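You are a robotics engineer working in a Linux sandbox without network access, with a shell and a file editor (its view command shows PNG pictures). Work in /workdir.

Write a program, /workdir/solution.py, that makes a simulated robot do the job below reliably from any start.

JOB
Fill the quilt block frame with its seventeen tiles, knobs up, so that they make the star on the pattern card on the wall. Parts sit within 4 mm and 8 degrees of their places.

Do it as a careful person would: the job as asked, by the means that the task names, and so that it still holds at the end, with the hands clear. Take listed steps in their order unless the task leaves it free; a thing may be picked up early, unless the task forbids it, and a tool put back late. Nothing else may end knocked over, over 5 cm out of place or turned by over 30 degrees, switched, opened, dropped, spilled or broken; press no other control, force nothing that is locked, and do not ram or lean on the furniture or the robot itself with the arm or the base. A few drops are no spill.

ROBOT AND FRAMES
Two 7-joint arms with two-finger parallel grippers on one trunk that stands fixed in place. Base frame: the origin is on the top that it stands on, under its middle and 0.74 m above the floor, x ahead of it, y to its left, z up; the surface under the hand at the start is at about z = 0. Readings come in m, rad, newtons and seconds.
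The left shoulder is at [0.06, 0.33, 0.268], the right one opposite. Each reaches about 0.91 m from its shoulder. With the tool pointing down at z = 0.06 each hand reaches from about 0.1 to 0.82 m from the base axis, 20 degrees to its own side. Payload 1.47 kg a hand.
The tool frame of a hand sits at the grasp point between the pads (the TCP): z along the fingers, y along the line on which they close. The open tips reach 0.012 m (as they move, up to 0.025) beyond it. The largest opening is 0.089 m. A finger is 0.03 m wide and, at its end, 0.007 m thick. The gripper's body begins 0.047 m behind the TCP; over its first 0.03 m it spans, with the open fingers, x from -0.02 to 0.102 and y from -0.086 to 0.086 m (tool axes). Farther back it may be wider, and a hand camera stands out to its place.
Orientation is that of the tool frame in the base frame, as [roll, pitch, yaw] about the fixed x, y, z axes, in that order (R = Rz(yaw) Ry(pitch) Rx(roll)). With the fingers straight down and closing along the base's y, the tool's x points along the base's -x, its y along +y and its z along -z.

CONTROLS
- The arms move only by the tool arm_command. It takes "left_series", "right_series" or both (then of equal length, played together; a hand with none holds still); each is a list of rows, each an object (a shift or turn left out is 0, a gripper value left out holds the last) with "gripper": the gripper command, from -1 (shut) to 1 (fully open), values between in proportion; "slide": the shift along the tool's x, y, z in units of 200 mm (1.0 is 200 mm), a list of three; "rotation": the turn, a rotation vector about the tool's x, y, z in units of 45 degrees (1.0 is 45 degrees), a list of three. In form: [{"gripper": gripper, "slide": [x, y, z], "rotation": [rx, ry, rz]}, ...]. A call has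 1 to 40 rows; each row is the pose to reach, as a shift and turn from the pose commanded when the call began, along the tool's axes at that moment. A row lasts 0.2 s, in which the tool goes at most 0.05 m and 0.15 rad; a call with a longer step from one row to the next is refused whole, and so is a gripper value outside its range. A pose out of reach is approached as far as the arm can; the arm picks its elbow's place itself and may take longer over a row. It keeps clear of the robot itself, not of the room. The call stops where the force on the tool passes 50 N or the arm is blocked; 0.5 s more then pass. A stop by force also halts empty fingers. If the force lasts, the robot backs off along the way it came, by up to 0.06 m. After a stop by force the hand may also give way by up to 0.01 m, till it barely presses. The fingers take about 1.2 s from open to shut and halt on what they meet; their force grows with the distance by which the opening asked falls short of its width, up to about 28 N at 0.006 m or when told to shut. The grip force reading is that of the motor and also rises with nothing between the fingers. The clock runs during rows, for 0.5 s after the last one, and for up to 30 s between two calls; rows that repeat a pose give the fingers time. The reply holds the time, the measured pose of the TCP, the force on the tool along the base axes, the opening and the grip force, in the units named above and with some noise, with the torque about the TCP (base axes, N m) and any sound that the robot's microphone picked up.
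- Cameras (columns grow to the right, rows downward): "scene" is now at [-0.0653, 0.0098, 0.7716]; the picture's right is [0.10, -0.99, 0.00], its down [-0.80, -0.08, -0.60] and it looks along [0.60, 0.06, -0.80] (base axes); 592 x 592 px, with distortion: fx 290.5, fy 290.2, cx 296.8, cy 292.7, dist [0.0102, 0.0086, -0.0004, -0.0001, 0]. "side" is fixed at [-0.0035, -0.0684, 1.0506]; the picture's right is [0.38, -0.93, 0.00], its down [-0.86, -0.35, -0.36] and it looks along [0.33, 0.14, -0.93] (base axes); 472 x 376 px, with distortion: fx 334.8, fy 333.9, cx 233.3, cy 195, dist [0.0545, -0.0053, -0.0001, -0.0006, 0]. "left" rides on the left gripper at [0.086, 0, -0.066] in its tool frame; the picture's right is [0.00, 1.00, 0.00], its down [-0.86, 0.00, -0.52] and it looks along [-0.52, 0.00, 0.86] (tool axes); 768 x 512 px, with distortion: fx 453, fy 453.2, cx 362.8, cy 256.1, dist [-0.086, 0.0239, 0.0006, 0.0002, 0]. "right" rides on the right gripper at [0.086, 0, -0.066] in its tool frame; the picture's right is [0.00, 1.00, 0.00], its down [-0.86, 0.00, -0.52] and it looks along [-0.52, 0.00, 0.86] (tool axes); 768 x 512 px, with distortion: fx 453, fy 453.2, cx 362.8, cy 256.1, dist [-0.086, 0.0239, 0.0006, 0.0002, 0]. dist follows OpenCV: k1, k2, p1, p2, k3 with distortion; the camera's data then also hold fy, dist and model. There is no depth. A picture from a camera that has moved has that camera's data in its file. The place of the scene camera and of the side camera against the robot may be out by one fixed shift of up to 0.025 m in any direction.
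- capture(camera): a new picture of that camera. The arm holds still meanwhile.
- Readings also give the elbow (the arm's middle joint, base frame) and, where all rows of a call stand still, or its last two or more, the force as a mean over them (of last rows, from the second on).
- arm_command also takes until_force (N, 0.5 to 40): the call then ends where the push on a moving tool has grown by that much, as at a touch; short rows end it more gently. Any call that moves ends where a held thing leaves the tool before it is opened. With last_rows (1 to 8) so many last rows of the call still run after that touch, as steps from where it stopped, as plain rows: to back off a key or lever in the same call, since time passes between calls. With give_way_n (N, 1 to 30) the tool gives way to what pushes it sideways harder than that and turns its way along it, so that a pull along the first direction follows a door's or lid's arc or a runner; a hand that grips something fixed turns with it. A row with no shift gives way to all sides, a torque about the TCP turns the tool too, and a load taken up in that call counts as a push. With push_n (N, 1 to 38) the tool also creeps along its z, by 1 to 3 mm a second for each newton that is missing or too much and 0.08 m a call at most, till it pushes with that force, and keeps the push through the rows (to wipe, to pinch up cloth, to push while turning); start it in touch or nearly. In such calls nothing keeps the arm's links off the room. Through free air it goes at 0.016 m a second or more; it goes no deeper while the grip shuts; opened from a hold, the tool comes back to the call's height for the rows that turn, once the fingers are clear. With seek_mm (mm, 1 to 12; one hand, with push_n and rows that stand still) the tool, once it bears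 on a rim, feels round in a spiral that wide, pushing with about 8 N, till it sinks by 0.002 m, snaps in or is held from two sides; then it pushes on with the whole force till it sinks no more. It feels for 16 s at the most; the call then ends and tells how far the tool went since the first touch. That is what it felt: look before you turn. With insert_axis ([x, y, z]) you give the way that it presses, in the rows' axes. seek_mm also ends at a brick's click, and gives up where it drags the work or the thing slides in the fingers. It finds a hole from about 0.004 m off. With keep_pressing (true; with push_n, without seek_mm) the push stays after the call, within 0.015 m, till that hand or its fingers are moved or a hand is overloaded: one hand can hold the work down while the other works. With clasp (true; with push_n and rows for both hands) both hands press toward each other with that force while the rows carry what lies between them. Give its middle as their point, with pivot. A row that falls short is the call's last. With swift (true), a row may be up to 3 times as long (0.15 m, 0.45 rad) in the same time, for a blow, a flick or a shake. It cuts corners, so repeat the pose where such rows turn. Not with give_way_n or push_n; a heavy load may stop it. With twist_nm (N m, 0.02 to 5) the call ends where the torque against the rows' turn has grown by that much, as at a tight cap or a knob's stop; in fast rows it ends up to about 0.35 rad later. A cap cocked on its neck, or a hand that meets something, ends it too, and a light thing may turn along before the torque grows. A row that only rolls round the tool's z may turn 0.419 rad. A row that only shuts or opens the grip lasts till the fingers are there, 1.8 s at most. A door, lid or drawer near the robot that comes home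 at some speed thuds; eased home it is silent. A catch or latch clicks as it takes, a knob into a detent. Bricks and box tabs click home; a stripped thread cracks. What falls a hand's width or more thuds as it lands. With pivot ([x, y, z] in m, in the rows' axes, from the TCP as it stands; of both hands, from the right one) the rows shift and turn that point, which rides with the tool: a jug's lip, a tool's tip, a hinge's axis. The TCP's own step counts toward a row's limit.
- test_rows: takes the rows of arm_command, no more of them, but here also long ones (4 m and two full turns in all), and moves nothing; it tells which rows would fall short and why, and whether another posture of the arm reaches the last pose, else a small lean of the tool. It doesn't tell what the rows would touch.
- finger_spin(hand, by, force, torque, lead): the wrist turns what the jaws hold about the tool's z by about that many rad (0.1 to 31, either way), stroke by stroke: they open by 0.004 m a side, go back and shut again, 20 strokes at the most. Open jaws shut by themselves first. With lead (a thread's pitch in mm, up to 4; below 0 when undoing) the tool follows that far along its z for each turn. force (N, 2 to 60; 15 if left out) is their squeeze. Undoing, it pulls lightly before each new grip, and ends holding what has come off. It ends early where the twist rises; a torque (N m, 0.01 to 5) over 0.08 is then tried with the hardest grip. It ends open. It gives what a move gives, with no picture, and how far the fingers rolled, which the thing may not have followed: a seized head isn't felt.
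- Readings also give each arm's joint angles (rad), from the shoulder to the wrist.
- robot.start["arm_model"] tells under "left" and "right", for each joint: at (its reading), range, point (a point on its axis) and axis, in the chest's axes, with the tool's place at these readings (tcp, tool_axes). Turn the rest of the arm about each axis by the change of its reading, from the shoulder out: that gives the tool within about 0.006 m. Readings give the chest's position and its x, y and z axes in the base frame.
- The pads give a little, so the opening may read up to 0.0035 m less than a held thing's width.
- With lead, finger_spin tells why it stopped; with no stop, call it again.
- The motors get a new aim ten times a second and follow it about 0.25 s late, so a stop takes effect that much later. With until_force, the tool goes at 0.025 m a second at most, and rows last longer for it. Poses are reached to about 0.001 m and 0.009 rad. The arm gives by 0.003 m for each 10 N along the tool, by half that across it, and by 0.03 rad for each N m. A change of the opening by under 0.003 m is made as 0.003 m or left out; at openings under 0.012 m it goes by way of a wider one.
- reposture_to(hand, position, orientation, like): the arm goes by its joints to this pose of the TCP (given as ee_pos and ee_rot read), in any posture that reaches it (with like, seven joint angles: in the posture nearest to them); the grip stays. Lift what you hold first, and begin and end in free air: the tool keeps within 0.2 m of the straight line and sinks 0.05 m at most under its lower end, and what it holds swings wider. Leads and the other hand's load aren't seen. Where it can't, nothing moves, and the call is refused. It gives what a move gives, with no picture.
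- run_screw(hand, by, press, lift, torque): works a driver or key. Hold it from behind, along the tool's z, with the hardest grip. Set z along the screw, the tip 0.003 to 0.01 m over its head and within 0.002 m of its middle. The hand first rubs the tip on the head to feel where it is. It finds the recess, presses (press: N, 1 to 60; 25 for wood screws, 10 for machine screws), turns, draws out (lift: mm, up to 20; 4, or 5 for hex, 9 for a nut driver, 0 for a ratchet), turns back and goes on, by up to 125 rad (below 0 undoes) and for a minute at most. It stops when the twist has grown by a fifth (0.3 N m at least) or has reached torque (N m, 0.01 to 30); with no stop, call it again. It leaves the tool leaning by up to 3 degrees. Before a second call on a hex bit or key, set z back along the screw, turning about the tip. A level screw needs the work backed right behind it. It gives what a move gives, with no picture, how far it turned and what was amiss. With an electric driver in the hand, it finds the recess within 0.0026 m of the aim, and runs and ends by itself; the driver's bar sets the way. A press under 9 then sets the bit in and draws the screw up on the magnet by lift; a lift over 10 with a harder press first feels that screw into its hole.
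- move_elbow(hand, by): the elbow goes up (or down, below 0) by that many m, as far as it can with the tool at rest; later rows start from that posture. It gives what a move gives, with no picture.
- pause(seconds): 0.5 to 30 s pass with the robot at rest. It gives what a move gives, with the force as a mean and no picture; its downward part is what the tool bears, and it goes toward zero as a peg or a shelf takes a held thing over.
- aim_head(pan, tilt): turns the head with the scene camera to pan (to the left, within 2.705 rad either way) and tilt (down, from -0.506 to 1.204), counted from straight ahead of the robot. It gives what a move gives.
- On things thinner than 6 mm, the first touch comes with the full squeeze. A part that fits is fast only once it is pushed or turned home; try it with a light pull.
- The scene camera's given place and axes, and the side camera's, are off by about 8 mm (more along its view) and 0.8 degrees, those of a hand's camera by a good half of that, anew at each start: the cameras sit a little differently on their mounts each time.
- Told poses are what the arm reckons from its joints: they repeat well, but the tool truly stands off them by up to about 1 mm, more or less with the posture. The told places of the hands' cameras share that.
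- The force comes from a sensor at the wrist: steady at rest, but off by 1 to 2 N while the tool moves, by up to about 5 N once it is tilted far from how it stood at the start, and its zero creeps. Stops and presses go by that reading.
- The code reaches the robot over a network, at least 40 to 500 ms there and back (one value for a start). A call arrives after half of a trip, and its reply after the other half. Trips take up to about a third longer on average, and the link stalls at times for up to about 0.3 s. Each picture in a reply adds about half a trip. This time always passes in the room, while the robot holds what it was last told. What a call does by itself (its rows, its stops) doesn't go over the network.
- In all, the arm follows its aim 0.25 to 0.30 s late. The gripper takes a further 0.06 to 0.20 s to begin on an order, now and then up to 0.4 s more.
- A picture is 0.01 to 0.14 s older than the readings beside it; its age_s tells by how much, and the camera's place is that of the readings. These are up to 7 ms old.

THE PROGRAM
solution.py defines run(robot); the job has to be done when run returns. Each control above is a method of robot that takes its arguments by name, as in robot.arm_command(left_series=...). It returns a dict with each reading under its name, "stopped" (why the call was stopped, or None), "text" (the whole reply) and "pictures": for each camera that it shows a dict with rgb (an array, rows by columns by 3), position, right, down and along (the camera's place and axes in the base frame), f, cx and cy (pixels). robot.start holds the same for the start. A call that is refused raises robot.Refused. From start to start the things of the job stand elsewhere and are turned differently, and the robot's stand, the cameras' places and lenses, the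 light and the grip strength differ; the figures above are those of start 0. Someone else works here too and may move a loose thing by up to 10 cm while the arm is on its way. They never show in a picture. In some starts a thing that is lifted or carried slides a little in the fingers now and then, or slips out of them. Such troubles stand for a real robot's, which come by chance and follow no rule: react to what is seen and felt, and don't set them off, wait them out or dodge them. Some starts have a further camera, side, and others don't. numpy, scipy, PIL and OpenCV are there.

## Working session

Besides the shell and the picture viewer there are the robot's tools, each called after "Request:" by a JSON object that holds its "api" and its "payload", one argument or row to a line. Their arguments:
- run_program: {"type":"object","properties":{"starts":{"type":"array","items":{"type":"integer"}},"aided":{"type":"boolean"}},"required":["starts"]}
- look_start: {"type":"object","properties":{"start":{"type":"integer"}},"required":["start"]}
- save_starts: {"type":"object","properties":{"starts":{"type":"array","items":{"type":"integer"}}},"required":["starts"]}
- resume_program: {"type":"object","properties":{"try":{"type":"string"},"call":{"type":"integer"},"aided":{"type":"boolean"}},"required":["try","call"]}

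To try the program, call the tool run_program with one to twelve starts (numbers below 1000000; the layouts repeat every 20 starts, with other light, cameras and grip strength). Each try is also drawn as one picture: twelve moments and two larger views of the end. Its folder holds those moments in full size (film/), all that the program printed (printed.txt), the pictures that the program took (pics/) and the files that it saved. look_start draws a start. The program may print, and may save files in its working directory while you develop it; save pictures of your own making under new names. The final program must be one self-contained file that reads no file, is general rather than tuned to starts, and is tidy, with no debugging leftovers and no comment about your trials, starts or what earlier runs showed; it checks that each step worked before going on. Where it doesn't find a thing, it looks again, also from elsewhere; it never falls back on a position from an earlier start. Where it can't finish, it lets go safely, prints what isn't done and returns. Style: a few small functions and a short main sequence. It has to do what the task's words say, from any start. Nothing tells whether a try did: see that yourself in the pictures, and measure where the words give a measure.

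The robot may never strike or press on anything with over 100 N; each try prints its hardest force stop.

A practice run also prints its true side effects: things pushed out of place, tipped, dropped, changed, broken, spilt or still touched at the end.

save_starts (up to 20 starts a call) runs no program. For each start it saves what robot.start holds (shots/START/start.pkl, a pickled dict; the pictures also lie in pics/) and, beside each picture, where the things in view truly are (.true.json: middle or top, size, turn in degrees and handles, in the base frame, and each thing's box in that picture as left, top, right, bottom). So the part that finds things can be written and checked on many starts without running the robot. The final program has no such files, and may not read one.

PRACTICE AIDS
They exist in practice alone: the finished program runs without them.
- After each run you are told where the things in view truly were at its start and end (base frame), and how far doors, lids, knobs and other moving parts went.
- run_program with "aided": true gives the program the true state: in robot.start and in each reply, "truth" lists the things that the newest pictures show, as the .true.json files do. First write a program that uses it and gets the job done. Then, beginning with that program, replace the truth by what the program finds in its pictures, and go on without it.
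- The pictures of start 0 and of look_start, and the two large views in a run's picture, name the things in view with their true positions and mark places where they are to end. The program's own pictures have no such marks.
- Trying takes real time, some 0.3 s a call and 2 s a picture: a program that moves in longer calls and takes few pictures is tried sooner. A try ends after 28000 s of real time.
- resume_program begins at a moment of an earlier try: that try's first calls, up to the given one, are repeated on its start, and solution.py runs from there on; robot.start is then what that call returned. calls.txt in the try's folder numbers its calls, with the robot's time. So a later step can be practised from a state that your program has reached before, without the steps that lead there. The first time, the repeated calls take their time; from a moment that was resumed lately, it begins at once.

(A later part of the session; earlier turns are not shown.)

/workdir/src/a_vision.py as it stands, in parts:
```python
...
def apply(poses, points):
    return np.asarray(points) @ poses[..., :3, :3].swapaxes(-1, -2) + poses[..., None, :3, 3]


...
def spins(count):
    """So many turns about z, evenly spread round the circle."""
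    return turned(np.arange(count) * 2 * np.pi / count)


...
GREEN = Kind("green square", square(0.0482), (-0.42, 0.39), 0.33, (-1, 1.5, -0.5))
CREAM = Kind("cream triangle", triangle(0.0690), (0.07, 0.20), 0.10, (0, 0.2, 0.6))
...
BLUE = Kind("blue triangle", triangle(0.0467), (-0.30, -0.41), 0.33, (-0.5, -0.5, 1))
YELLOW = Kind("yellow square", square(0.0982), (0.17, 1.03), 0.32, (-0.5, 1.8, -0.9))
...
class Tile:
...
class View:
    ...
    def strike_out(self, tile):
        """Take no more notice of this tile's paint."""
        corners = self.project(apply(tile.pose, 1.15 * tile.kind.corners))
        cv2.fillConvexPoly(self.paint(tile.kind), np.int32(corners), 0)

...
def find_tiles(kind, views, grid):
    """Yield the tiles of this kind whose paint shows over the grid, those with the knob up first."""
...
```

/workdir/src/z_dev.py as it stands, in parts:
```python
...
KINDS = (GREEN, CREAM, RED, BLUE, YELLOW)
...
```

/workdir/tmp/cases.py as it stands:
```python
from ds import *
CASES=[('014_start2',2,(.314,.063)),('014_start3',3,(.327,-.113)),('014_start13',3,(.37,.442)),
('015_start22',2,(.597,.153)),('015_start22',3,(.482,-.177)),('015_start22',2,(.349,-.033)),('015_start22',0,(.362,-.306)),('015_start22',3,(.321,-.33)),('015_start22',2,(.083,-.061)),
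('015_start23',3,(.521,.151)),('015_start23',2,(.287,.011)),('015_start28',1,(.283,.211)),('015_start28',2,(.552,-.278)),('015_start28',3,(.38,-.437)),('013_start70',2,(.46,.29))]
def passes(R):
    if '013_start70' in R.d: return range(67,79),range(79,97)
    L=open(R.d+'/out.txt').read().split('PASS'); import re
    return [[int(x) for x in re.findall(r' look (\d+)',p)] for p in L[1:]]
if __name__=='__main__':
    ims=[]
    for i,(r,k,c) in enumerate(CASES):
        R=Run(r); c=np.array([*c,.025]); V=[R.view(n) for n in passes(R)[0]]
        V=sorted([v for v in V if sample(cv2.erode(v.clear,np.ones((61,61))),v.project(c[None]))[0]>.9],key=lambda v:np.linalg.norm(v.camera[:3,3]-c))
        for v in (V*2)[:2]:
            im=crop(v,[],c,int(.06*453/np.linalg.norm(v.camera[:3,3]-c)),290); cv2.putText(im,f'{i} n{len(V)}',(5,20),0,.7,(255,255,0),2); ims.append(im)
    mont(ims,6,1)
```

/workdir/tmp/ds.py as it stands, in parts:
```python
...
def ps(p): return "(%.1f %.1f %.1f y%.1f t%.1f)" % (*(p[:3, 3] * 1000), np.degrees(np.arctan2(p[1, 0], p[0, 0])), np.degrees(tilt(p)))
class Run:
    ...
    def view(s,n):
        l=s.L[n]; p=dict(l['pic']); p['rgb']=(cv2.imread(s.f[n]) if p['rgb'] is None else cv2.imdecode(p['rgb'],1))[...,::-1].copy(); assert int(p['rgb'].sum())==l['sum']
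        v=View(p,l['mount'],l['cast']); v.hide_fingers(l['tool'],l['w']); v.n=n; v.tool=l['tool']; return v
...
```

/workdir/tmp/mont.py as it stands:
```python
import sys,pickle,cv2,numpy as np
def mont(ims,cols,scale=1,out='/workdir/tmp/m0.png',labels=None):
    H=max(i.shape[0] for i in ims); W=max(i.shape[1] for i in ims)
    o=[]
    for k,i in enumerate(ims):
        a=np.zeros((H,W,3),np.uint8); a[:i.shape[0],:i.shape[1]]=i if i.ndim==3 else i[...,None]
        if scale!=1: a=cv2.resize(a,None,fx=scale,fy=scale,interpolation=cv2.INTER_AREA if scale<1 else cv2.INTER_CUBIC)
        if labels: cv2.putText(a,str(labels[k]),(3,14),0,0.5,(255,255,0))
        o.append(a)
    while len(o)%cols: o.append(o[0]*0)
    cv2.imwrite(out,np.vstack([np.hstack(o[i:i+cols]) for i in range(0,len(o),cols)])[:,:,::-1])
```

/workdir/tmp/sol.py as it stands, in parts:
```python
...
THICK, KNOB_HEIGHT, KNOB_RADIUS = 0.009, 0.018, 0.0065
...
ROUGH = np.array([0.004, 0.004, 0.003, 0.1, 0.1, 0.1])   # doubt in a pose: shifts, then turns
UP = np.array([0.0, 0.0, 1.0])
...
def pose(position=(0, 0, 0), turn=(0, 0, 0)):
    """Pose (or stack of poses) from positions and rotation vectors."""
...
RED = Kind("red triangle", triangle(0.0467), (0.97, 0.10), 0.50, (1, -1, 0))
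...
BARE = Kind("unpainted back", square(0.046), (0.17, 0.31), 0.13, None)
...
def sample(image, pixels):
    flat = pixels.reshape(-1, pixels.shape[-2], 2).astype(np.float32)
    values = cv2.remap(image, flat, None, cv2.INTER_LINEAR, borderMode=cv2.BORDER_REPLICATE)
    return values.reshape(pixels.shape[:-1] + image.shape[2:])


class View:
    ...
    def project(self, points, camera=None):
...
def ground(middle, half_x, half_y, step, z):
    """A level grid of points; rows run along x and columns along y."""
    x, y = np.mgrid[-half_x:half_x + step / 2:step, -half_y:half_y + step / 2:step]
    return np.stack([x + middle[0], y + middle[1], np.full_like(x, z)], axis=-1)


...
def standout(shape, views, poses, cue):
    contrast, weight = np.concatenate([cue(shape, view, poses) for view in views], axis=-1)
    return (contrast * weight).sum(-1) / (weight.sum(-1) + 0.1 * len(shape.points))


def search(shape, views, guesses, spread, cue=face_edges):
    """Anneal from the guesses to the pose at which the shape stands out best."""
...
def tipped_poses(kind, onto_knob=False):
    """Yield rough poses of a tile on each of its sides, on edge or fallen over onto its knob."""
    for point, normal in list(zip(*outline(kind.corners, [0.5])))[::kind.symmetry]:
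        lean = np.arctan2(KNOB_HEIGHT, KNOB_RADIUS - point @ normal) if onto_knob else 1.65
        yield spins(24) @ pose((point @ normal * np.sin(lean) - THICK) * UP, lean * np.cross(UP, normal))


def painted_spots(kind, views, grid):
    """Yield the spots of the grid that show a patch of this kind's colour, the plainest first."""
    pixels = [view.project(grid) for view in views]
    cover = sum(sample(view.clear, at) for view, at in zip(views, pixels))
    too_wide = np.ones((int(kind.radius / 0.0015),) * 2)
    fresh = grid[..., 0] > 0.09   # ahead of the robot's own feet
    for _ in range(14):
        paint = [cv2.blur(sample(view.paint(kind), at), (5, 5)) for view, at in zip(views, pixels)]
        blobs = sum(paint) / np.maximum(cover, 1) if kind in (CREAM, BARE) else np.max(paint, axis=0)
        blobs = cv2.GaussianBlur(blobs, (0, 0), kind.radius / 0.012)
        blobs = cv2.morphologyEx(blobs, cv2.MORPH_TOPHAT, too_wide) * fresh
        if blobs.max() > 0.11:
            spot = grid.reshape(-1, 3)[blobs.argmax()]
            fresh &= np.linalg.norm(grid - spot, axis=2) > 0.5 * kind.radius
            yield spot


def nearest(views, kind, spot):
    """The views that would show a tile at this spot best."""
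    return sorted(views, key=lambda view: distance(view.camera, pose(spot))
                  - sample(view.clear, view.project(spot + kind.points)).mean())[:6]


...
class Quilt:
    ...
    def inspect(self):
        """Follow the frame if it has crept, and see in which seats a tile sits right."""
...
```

View /workdir/runs/016_start2/film.png

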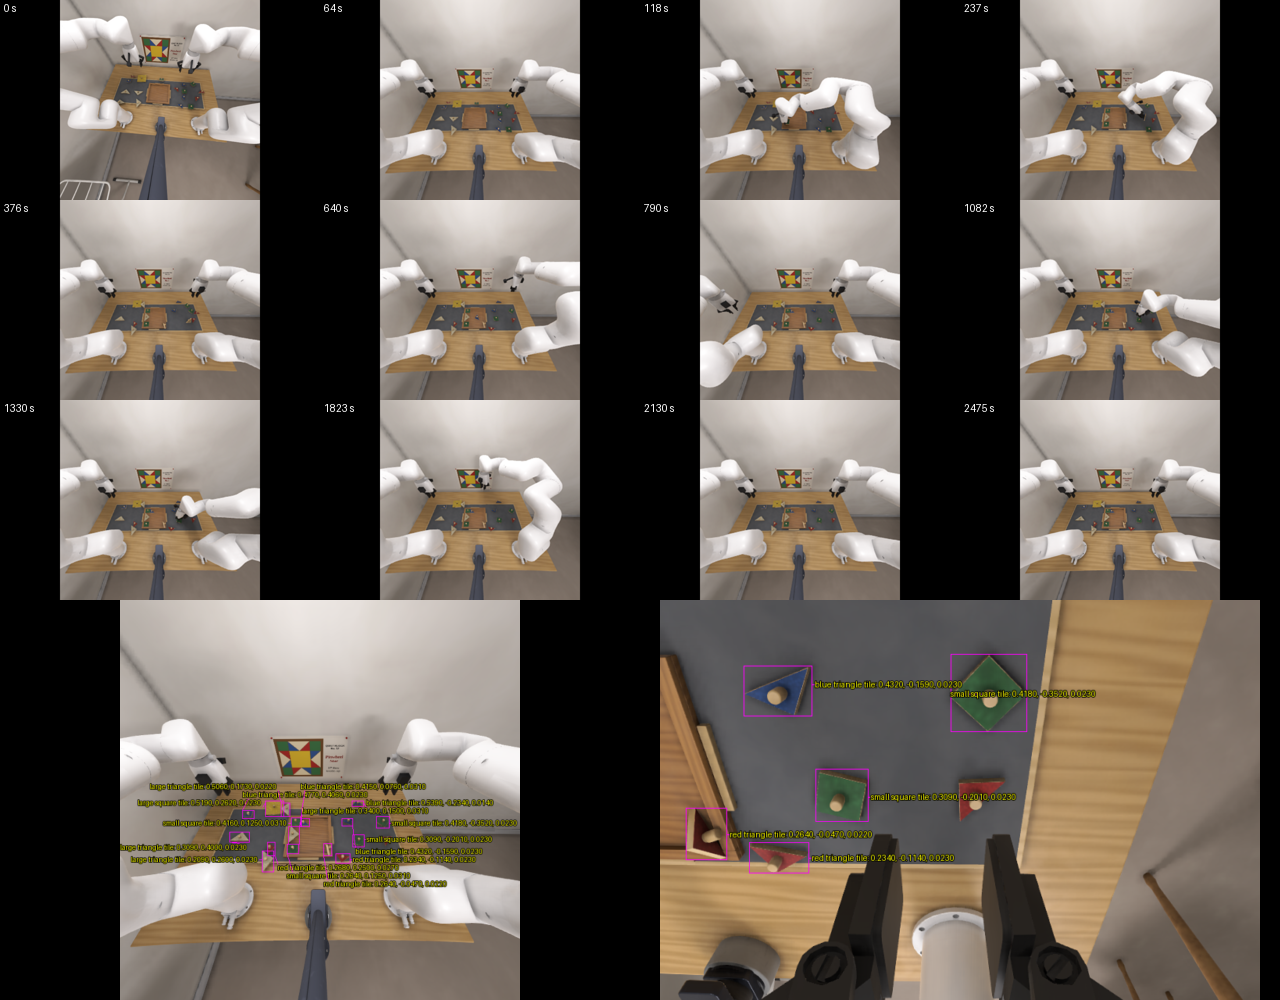

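```bash
cd /workdir/tmp; cat x8.py; grep -nE "SURVEY|PICK|SETBACK" ../runs/016_start2/out.txt | sed -n 8,60p | sed -E 's/ [gcby]\([^)]*\)//g' | cut -c1-230; grep -E "SURVEY" ../runs/016_start13/out.txt | head -2 | sed -E 's/ [gcby]\([^)]*\)//g'
```

```text
from ds import *
R=Run(sys.argv[1]); c=np.array(eval(sys.argv[2])); ims=[]
for n in range(int(sys.argv[3]),int(sys.argv[4])):
    v=R.view(n); uv=v.project(c[None])
    if sample(v.clear,uv)[0]>.9:
        im=crop(v,[],c,int(.08*453/np.linalg.norm(v.camera[:3,3]-c)),420); cv2.putText(im,str(n),(5,20),0,.7,(255,255,0),2); ims.append(im)
mont(ims[:8],4,1)
405: 393 SURVEY 14 + 3 r(269.9 238.9 21.8 y101.8 t11.8) r(311.7 -345.2 18.0 y-132.3 t0.5) r(223.2 -111.9 18.9 y-12.5 t1.4) r(203.7 -14.7 12.1 y-72.9 t24.7)
413:SETBACK a blue triangle needs a straighter grip
485: 457 SURVEY 14 + 3 r(270.2 238.6 21.3 y101.1 t12.0) r(222.7 -112.0 18.8 y-12.5 t3.5) r(312.6 -345.2 17.4 y-131.7 t1.4) r(254.7 -39.8 29.7 y-179.7 t85.6)
487:PICK right red triangle (254.7 -39.8 29.7 y-179.7 t85.6) seat (66.7 -33.3 1.3 y45.0 t0.0) grip (-14.7 -3.9 22.2 y15.0 t74.5) (-14.7 -3.9 22.2 y15.0 t74.5)
497:SETBACK the right arm fell short: stopped in row 5 (right hand): the held thing left the tool; the commanded pose is now the measured one
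586: 538 SURVEY 13 + 3 r(270.1 238.7 21.6 y101.9 t12.3) r(311.7 -345.1 18.7 y-132.1 t0.3) r(222.7 -111.8 18.6 y-12.4 t1.0)
588:PICK right blue triangle (334.8 23.1 27.0 y-73.1 t0.5) seat (66.7 33.3 1.3 y-45.0 t0.0) grip (-0.0 -0.0 27.0 y105.0 t0.0) (-0.0 -0.0 27.0 y105.0 t0.0)
608:PICK right green square (326.5 -170.8 19.2 y-90.6 t0.6) seat (-75.0 -75.0 1.3 y180.0 t0.0) grip (-0.0 -0.0 27.0 y135.0 t0.0) (-0.0 -0.0 27.0 y135.0 t0.0)
642:SETBACK a green square won't go into its seat
701: 628 SURVEY 13 + 4 r(269.6 238.1 21.8 y101.8 t12.2) r(311.8 -345.0 18.1 y-132.1 t1.7) r(222.5 -111.7 17.3 y-12.3 t0.8) r(271.1 -20.2 25.2 y36.6 t30.8)
703:PICK right red triangle (271.1 -20.2 25.2 y36.6 t30.8) seat (66.7 -33.3 1.3 y45.0 t0.0) grip (-1.0 0.0 27.7 y0.0 t5.7) (-1.0 0.0 27.7 y0.0 t5.7)
710:SETBACK a red triangle is not seen where it was
760: 673 SURVEY 13 + 4 r(270.0 238.6 22.1 y101.1 t11.8) r(222.8 -111.6 19.1 y-12.2 t2.8) r(312.2 -345.4 18.7 y-131.9 t0.8) r(276.9 -26.9 28.9 y144.2 t32.9)
762:PICK right red triangle (276.9 -26.9 28.9 y144.2 t32.9) seat (66.7 -33.3 1.3 y45.0 t0.0) grip (0.0 0.0 27.0 y-60.0 t0.0) (0.0 0.0 27.0 y-60.0 t0.0)
769:SETBACK a red triangle is not seen where it was
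831: 712 SURVEY 13 + 4 r(269.7 239.0 21.8 y101.7 t11.6) r(311.7 -345.3 18.2 y-132.2 t0.1) r(223.2 -112.0 19.1 y-12.7 t1.4) r(264.8 -42.8 32.9 y-176.7 t87.9)
833:PICK right red triangle (264.8 -42.8 32.9 y-176.7 t87.9) seat (66.7 -33.3 1.3 y45.0 t0.0) grip (-14.5 0.0 23.6 y0.0 t68.8) (-14.5 0.0 23.6 y0.0 t68.8)
840:SETBACK the fingers met something over a red triangle
905: 764 SURVEY 13 + 4 r(269.7 238.9 19.9 y100.9 t12.7) r(312.2 -345.9 19.1 y-131.8 t1.6) r(222.8 -112.0 17.6 y-12.5 t1.8) r(263.3 -38.4 28.2 y140.2 t85.1)
907:PICK right red triangle (263.3 -38.4 28.2 y140.2 t85.1) seat (66.7 -33.3 1.3 y45.0 t0.0) grip (-15.2 0.0 22.2 y0.0 t74.5) (-15.2 0.0 22.2 y0.0 t74.5)
914:PICK right red triangle (264.5 -42.1 32.4 y-175.3 t88.2) seat (66.7 -33.3 1.3 y45.0 t0.0) grip (-14.5 0.0 23.6 y0.0 t68.8) (-14.5 0.0 23.6 y0.0 t68.8)
921:SETBACK the fingers met something over a red triangle
1011: 866 SURVEY 12 + 4 r(270.2 238.7 21.7 y101.3 t12.1) r(311.9 -345.0 19.6 y-131.7 t0.9) r(222.9 -111.8 18.9 y-12.8 t2.3)
1013:PICK right green square (309.2 -200.6 19.7 y164.4 t0.5) seat (-75.0 -75.0 1.3 y180.0 t0.0) grip (0.0 -0.0 27.0 y-135.0 t0.0) (0.0 -0.0 27.0 y-135.0 t0.0)
1039:SETBACK the right arm can't reach there safely
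1100: 932 SURVEY 13 + 4 r(269.7 238.7 21.9 y101.8 t11.9) r(222.7 -112.3 18.1 y-12.5 t1.0) r(311.8 -345.2 18.3 y-132.6 t1.2) r(229.9 -17.0 15.8 y-42.9 t5.2)
1102:PICK right red triangle (229.9 -17.0 15.8 y-42.9 t5.2) seat (66.7 -33.3 1.3 y45.0 t0.0) grip (-0.0 0.0 27.0 y45.0 t0.0) (-0.0 0.0 27.0 y45.0 t0.0)
1109:SETBACK a red triangle is not seen where it was
1196: 989 SURVEY 13 + 4 r(269.6 238.3 22.4 y101.3 t12.3) r(222.6 -112.0 18.7 y-12.4 t3.0) r(312.0 -345.5 18.4 y-132.2 t1.5) r(264.7 -42.4 31.4 y179.9 t87.5)
1198:PICK right red triangle (264.7 -42.4 31.4 y179.9 t87.5) seat (66.7 -33.3 1.3 y45.0 t0.0) grip (-15.2 0.0 22.2 y0.0 t74.5) (-15.2 0.0 22.2 y0.0 t74.5)
1205:SETBACK the fingers met something over a red triangle
1295:1089 SURVEY 12 + 4 r(269.8 239.0 21.1 y102.0 t11.9) r(311.8 -345.1 17.8 y-132.7 t2.2) r(222.6 -111.7 18.5 y-12.5 t0.8)
1297:PICK right green square (307.7 -202.1 19.2 y-15.7 t0.9) seat (-75.0 -75.0 1.3 y180.0 t0.0) grip (-0.0 0.0 27.0 y45.0 t0.0) (-0.0 0.0 27.0 y45.0 t0.0)
1331:SETBACK a green square won't go into its seat
1398:1170 SURVEY 13 + 4 r(223.1 -112.2 18.4 y-12.6 t1.6) r(269.7 238.4 22.0 y99.9 t13.9) r(311.9 -345.2 18.3 y-132.1 t1.5) r(264.3 -43.3 32.0 y164.9 t85.1)
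1400:PICK right red triangle (264.3 -43.3 32.0 y164.9 t85.1) seat (33.3 66.7 1.3 y135.0 t0.0) grip (-15.2 0.0 22.2 y0.0 t74.5) (-15.2 0.0 22.2 y0.0 t74.5)
1407:SETBACK the fingers met something over a red triangle
1501:1274 SURVEY 13 + 4 r(269.9 238.5 22.6 y101.5 t11.5) r(222.7 -111.8 19.1 y-12.3 t1.6) r(311.7 -345.0 20.0 y-132.3 t2.2) r(207.9 36.7 29.0 y140.9 t60.7)
1503:SETBACK the right arm can't reach there safely
1565:1312 SURVEY 13 + 4 r(270.0 238.7 21.9 y101.8 t11.7) r(223.5 -111.8 19.5 y-12.4 t2.1) r(311.8 -345.2 17.6 y-132.2 t0.3) r(263.4 -42.7 32.0 y-176.7 t87.8)
1567:PICK right red triangle (263.4 -42.7 32.0 y-176.7 t87.8) seat (33.3 66.7 1.3 y135.0 t0.0) grip (-14.0 -3.7 23.6 y15.0 t68.8) (-14.0 -3.7 23.6 y15.0 t68.8)
1576:SETBACK a red triangle needs a straighter grip
1631:1373 SURVEY 13 + 4 r(269.8 238.0 21.9 y101.0 t12.9) r(222.9 -111.9 18.3 y-12.2 t1.8) r(312.0 -345.4 18.7 y-132.1 t0.4) r(263.2 -35.4 27.4 y142.4 t7.1)
1633:PICK right red triangle (263.2 -35.4 27.4 y142.4 t7.1) seat (33.3 66.7 1.3 y135.0 t0.0) grip (0.0 -0.0 27.0 y-90.0 t0.0) (0.0 -0.0 27.0 y-90.0 t0.0)
1640:SETBACK a red triangle is not seen where it was
1728:1452 SURVEY 12 + 4 r(270.0 239.1 21.0 y101.6 t11.5) r(311.7 -345.2 19.1 y-131.9 t0.6) r(222.1 -112.1 16.2 y-12.5 t8.0)
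1730:PICK right green square (308.2 -201.9 18.9 y-104.9 t0.5) seat (-75.0 -75.0 1.3 y180.0 t0.0) grip (-0.0 -0.0 27.0 y135.0 t0.0) (-0.0 -0.0 27.0 y135.0 t0.0)
1764:SETBACK a green square won't go into its seat
1825:1525 SURVEY 13 + 4 r(270.0 238.6 21.5 y101.8 t11.5) r(222.6 -112.3 17.8 y-12.6 t1.6) r(312.4 -345.3 18.6 y-132.0 t1.5) r(224.6 -28.6 17.0 y-70.6 t18.5)
1827:PICK right red triangle (224.6 -28.6 17.0 y-70.6 t18.5) seat (33.3 66.7 1.3 y135.0 t0.0) grip (0.0 -0.0 27.0 y-135.0 t0.0) (0.0 -0.0 27.0 y-135.0 t0.0)
1834:SETBACK a red triangle is not seen where it was
1887:1572 SURVEY 13 + 4 r(270.1 238.7 22.2 y101.3 t12.1) r(222.9 -111.7 18.7 y-12.3 t2.6) r(312.0 -345.6 18.4 y-131.7 t0.9) r(280.7 -12.4 17.2 y142.4 t28.2)
1889:PICK right red triangle (280.7 -12.4 17.2 y142.4 t28.2) seat (33.3 66.7 1.3 y135.0 t0.0) grip (0.0 0.0 27.0 y-75.0 t0.0) (0.0 0.0 27.0 y-75.0 t0.0)
  66 SURVEY 17 + 0 r(404.6 -190.5 18.7 y134.9 t0.6) r(305.0 -275.1 18.9 y-136.2 t1.8) r(398.4 -377.7 19.4 y89.7 t2.1) r(545.0 265.0 12.4 y128.7 t89.1)
 376 SURVEY 13 + 3 r(385.1 -238.1 19.0 y-21.8 t0.8) r(295.6 -326.4 19.2 y92.6 t1.1) r(545.2 265.1 13.4 y143.9 t89.0)
```

View /workdir/runs/016_start13/film.png

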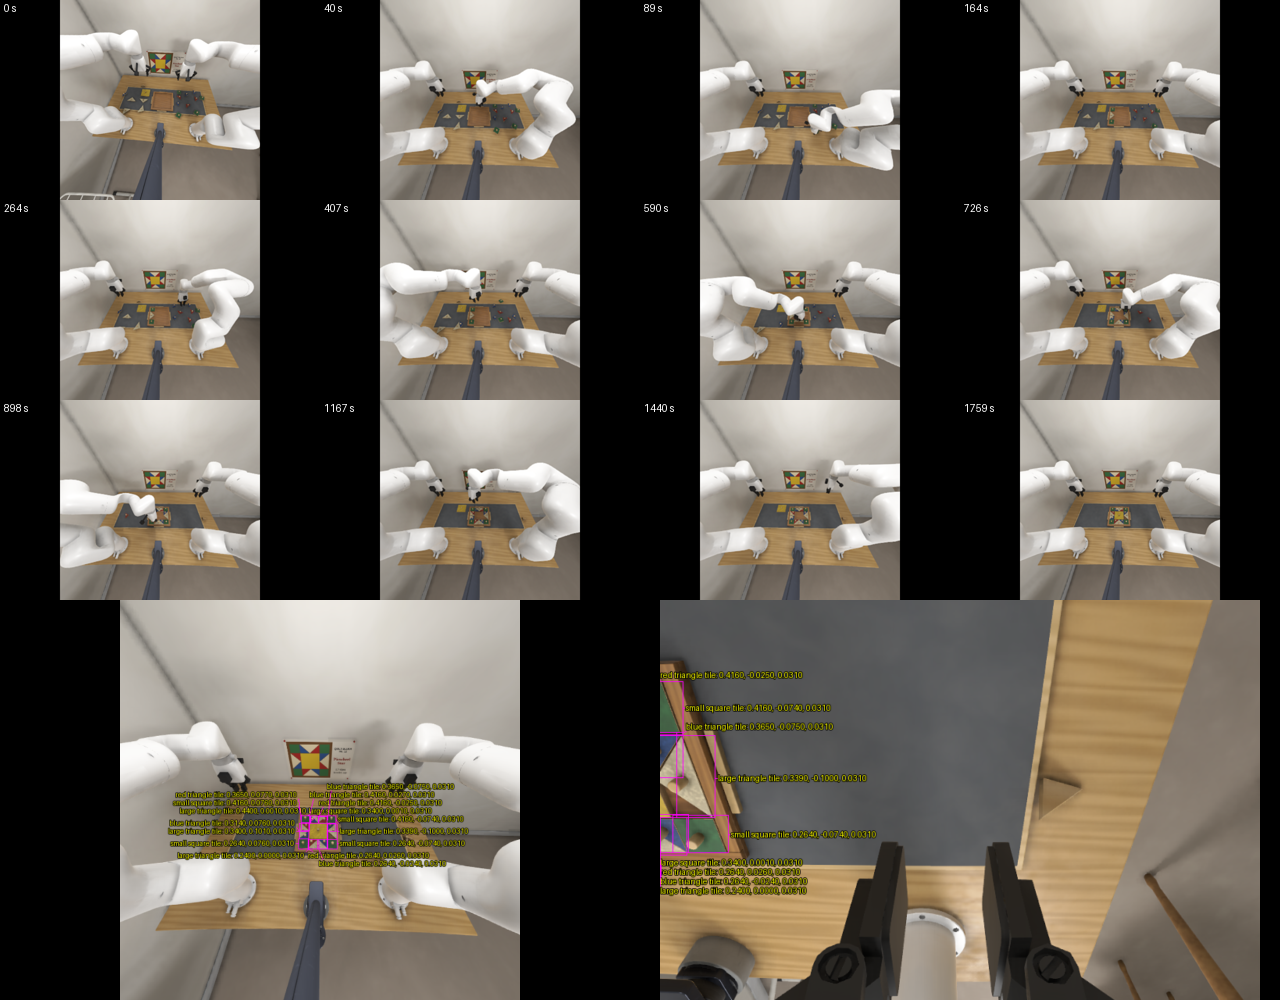

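```bash
cd /workdir/tmp; cat > sv.py <<'EOF'
from ds import *
import re
def surveys(R):
    """list of (first-pass views, second-pass views, filled string)"""
    out=[]; cur=None
    for l in open(R.d+'/out.txt'):
        if l.startswith('INSPECT'): cur=[]; fill=l.split()[1]
        m=re.search(r' look (\d+)',l)
        if m and cur is not None: cur.append(int(m[1]))
        if 'SURVEY' in l and cur is not None:
            out.append(([n for n in cur if R.L[n]['tool'][2,3]>.2],[n for n in cur if R.L[n]['tool'][2,3]<.2],fill)); cur=None
    return out
EOF
cat > z1.py <<'EOF'
from sv import *
import sol,inspect
exec(inspect.getsource(painted_spots).replace('range(14)','range(80)').replace('0.11','0.03').replace('yield spot','yield spot, blobs.max(), blobs'))
ims=[]
for r,c in (('016_start22',(.595,-.249)),('016_start13',(.33,-.5))):
    R=Run(r)
    for a,b,f in surveys(R)[:4]:
        V=[R.view(n) for n in a+b]; grid=ground(R.L[a[0]]['frame'][:2,3],.33,.55,.003,.0185+THICK)
        S=list(painted_spots(BARE,V,grid)); hit=[(i,s[:2].round(3),round(float(m),2)) for i,(s,m,_) in enumerate(S) if np.linalg.norm(s[:2]-c)<.04]
        sc=[]
        for i,_,_ in hit[:3]:
            spot=S[i][0]; N=nearest(V,RED,spot)
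            F=[search(RED,N,pose(spot-THICK*UP)@rest,2*ROUGH,silhouette) for rest in tipped_poses(RED,True)]
            at=max(F,key=lambda at:standout(RED,N,at,silhouette)); sc.append((round(float(standout(RED,N,at,silhouette)),2),ps(at)))
        print(r,hit,sc,flush=True)
    ims.append(np.uint8(np.clip(S[0][2]*400,0,255)))
    o=sum(sample(v.logs,v.project(grid))*sample(v.clear,v.project(grid))[...,None] for v in V)/np.maximum(sum(sample(v.clear,v.project(grid)) for v in V),1)[...,None]
    ims.append(np.uint8(np.clip(np.exp(o),0,255)))
mont(ims,2,2.2)
EOF
export OMP_NUM_THREADS=1 OPENBLAS_NUM_THREADS=1; python3 z1.py
```

```text
016_start22 [] []
016_start22 [(30, array([ 0.58, -0.26]), 0.32)] [(0.44, '(587.6 -260.4 17.6 y38.1 t56.8)')]
016_start22 [(2, array([ 0.6 , -0.25]), 0.33), (11, array([ 0.62, -0.26]), 0.28), (34, array([ 0.58, -0.26]), 0.23), (40, array([ 0.61, -0.24]), 0.22), (49, array([ 0.59, -0.24]), 0.21)] [(0.36, '(589.0 -257.9 15.6 y35.7 t61.1)'), (0.31, '(602.0 -260.6 24.1 y84.3 t62.8)'), (0.4, '(570.4 -242.2 16.2 y67.4 t84.2)')]
016_start22 [] []
016_start13 [] []
016_start13 [] []
016_start13 [] []
016_start13 [] []
```

View /workdir/tmp/m0.png

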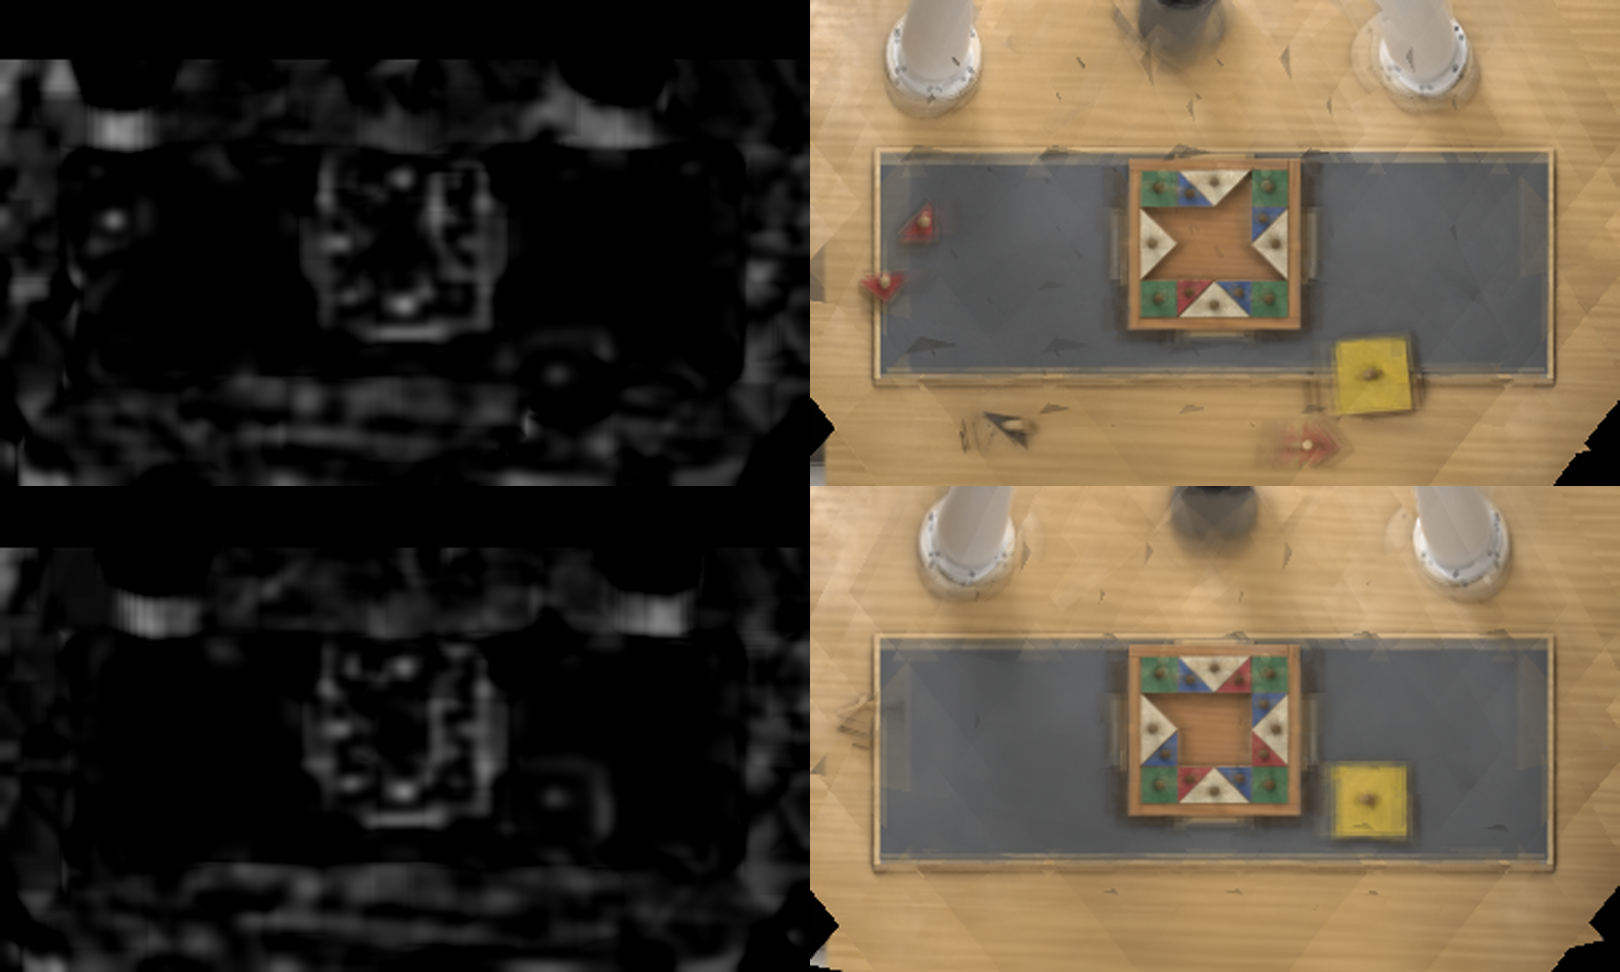

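```bash
cd /workdir/tmp; cat > z2.py <<'EOF'
from sv import *
from cases import passes
import multiprocessing as mp; cv2.setNumThreads(1)
def places(x,y,yaw): return list(spins(4)@pose((x,y,.0013),yaw*UP))
SEATS=[Tile(k,a) for k,p in((GREEN,(.075,.075,0)),(CREAM,(.25/3,0,0)),(BLUE,(.2/3,.1/3,-np.pi/4)),(RED,(.2/3,-.1/3,np.pi/4))) for a in places(*p)]+[Tile(YELLOW,pose())]
C=[('016_start22',0,[(3,.595,-.249),(3,.333,-.307)]),('016_start22',1,[(3,.595,-.249)]),('016_start22',2,[(3,.595,-.249)]),('016_start22',3,[(3,.595,-.249)]),
('016_start13',0,[(2,.33,-.485)]),('016_start13',1,[(2,.33,-.485)]),('016_start13',2,[(2,.33,-.485)]),('016_start13',3,[(2,.33,-.485)]),
('016_start23',0,[(0,.343,-.417),(3,.395,-.202),(2,.283,-.07)]),('013_start70',None,[(2,.464,.303)]),('014_start13',None,[(3,.378,.432)]),('014_start2',None,[(2,.304,.07)]),
('015_start22',None,[(3,.321,-.318),(3,.48,-.176),(2,.596,.154)]),('015_start23',None,[(2,.285,.011)]),('015_start28',None,[(1,.274,.196)])]
def load(case):
    r,i,T=case; R=Run(r)
    a,b,f=surveys(R)[i] if i is not None else (*map(list,passes(R)),'x'*13+'----' if '013' in r else 'gg---c-----------')
    V=[R.view(n) for n in a+b]; fr=R.L[a[0]]['frame']; grid=ground(fr[:2,3],.33,.55,.003,.0185)
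    fn=f'kn_{r}_{i}.pkl'
    try: known=[Tile(KINDS[k],p) for k,p in pickle.load(open(fn,'rb'))]
    except OSError:
        known=[Tile(s.kind,fr@s.pose) for s,c in zip(SEATS,f) if c!='-']
        for v,t in itertools.product(V,known): v.strike_out(t)
        for k,n in (Counter(s.kind for s in SEATS)-Counter(t.kind for t in known)).items(): known+=[t for t in itertools.islice(find_tiles(k,V[:len(a)],grid),n) if t.pose[2,2]>-.17]
        pickle.dump([(KINDS.index(t.kind),t.pose) for t in known],open(fn,'wb'))
    return V,grid,known,fr
def one(case):
    V,grid,known,fr=load(case); grid=grid+THICK*UP*.5; tot=0; cov=0
    for v in V:
        m=np.sqrt(np.maximum(cv2.cornerMinEigenVal(cv2.GaussianBlur(v.logs[...,1],(0,0),1.5),15),0))
        m=m/(m+.004)
        cl=cv2.erode(v.clear,np.ones((25,25)))
        for t in known: cv2.fillConvexPoly(m,cv2.convexHull(np.int32(v.project(apply(t.pose,np.vstack([t.kind.points+.012*t.kind.normals]))))),0)
        px=v.project(grid); tot=tot+sample(m*cl,px); cov=cov+sample(cl,px)
    b=cv2.GaussianBlur(tot/np.maximum(cov,1),(0,0),3.5); b*=grid[...,0]>.09; im=np.uint8(np.clip(b*500,0,255)); S=[]
    for _ in range(60):
        s=grid.reshape(-1,3)[b.argmax()]; S.append(s); b*=np.linalg.norm(grid-s,axis=2)>.03
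    print(case[:2],[[(i,int(1000*np.linalg.norm(s[:2]-c[1:]))) for i,s in enumerate(S) if np.linalg.norm(s[:2]-c[1:])<.025] for c in case[2]],flush=True)
    return im
if __name__=='__main__':
    with mp.Pool(2) as p: mont(p.map(one,C,1),4,1.2)
EOF
export OMP_NUM_THREADS=1 OPENBLAS_NUM_THREADS=1; python3 z2.py
```

```text
('016_start22', 0) [[(18, 1)], [(2, 12)]]
('016_start22', 1) [[(34, 22), (43, 7)]]
('016_start22', 2) [[(0, 11), (12, 23), (14, 20)]]
('016_start22', 3) [[(6, 9), (22, 20)]]
('016_start13', 1) [[(1, 22)]]
('016_start13', 0) [[(20, 10)]]
('016_start13', 2) [[(11, 12)]]
('016_start13', 3) [[(24, 22)]]
('013_start70', None) [[]]
('016_start23', 0) [[(13, 21)], [(17, 23), (55, 16)], [(2, 18), (31, 17)]]
('014_start13', None) [[(0, 16), (5, 16), (40, 21)]]
('014_start2', None) [[(0, 9), (48, 20)]]
('015_start22', None) [[], [(0, 11), (2, 24), (56, 19)], [(22, 14), (43, 18)]]
('015_start23', None) [[(0, 9), (47, 20)]]
('015_start28', None) [[(35, 18)]]
```

View /workdir/tmp/m0.png

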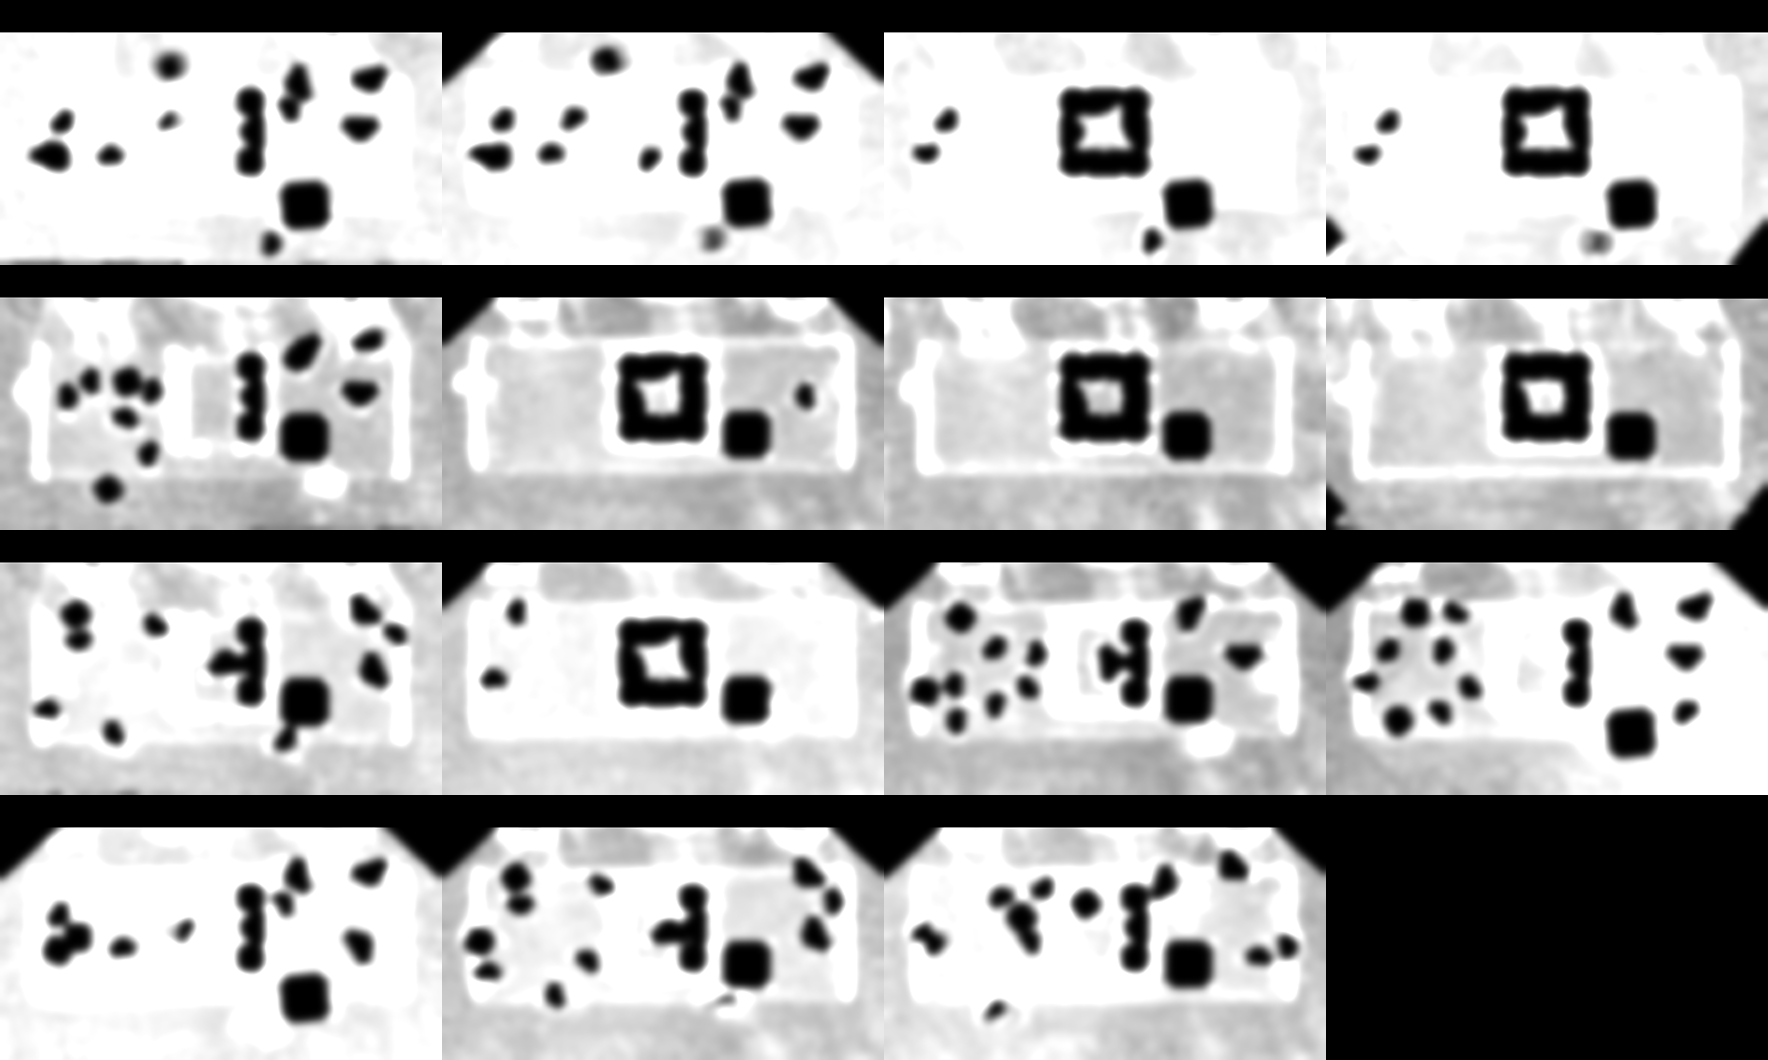

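```bash
cd /workdir/tmp; cat > z3.py <<'EOF'
from z2 import *
def one(case):
    V,grid,known,fr=load(case); tot=0; cov=0
    for v in V:
        px=v.project(grid); o=cv2.GaussianBlur(sample(cv2.blur(v.logs[...,0],(5,5)),px),(0,0),1.2)
        m=np.abs(cv2.Sobel(o,-1,1,1)); m=np.minimum(m,.06)/.06
        cl=cv2.erode(sample(v.clear,px),np.ones((11,11)))
        tot=tot+m*cl; cov=cov+cl
    b=cv2.GaussianBlur(tot/np.maximum(cov,1),(0,0),3.5); b*=grid[...,0]>.13
    for t in known: b*=np.linalg.norm(grid-t.pose[:3,3],axis=2)>t.kind.radius+.015
    im=np.uint8(np.clip(b*300,0,255)); S=[]
    for _ in range(60):
        s=grid.reshape(-1,3)[b.argmax()]; S.append(s); b*=np.linalg.norm(grid-s,axis=2)>.03
    o=[]
    for k,*c in case[2]:
        H=[(i,s) for i,s in enumerate(S) if np.linalg.norm(s[:2]-c)<.03][:1]; K=KINDS[k]
        for i,s in H:
            N=nearest(V,K,s); F=[search(K,N,pose(s)@rest,2*ROUGH,silhouette) for rest in tipped_poses(K,True)]
            at=max(F,key=lambda at:standout(K,N,at,silhouette)); o.append((i,int(1000*np.linalg.norm(s[:2]-c)),round(float(standout(K,N,at,silhouette)),2),ps(at)))
        if not H: o.append(None)
    print(case[:2],o,flush=True)
    return im
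if __name__=='__main__':
    with mp.Pool(2) as p: mont(p.map(one,C,1),4,1.2)
EOF
export OMP_NUM_THREADS=1 OPENBLAS_NUM_THREADS=1; python3 z3.py
```

```text
('016_start22', 1) [(0, 25, 0.41, '(588.9 -259.0 12.7 y45.9 t53.8)')]
('016_start22', 0) [(7, 8, 0.49, '(588.0 -258.6 13.4 y35.3 t62.4)'), (0, 12, 0.7, '(333.0 -307.5 24.0 y39.4 t57.3)')]
('016_start22', 2) [(0, 9, 0.4, '(578.8 -260.6 14.8 y-98.4 t81.2)')]
('016_start22', 3) [(4, 2, 0.45, '(589.7 -257.5 14.0 y28.9 t68.3)')]
('016_start13', 0) [(4, 26, 0.59, '(311.3 -477.6 16.5 y-136.1 t57.2)')]
('016_start13', 1) [(0, 26, 0.48, '(298.4 -471.3 16.0 y-41.2 t86.4)')]
('016_start13', 2) [(0, 28, 0.56, '(311.8 -475.9 16.4 y-134.8 t60.8)')]
('016_start13', 3) [(1, 16, 0.57, '(326.2 -480.6 24.5 y-121.3 t85.2)')]
('013_start70', None) [None]
('016_start23', 0) [(0, 29, 0.61, '(341.5 -418.9 24.0 y-58.8 t45.1)'), (1, 14, 0.77, '(395.6 -202.3 23.0 y148.7 t62.1)'), (5, 15, 0.66, '(281.2 -73.4 28.6 y86.9 t69.0)')]
('014_start13', None) [(0, 14, 0.62, '(377.8 432.1 26.2 y119.2 t57.6)')]
('014_start2', None) [(0, 14, 0.57, '(303.8 69.9 34.4 y-18.7 t57.9)')]
('015_start23', None) [(0, 17, 0.72, '(285.0 11.1 29.7 y163.8 t70.1)')]
('015_start22', None) [(2, 21, 0.71, '(320.8 -318.7 25.3 y-104.6 t56.9)'), (0, 15, 0.65, '(479.7 -175.9 21.2 y111.2 t70.7)'), (11, 13, 0.57, '(596.0 153.8 11.8 y127.8 t68.1)')]
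('015_start28', None) [(0, 19, 0.77, '(274.4 195.8 26.6 y67.0 t39.9)')]
```

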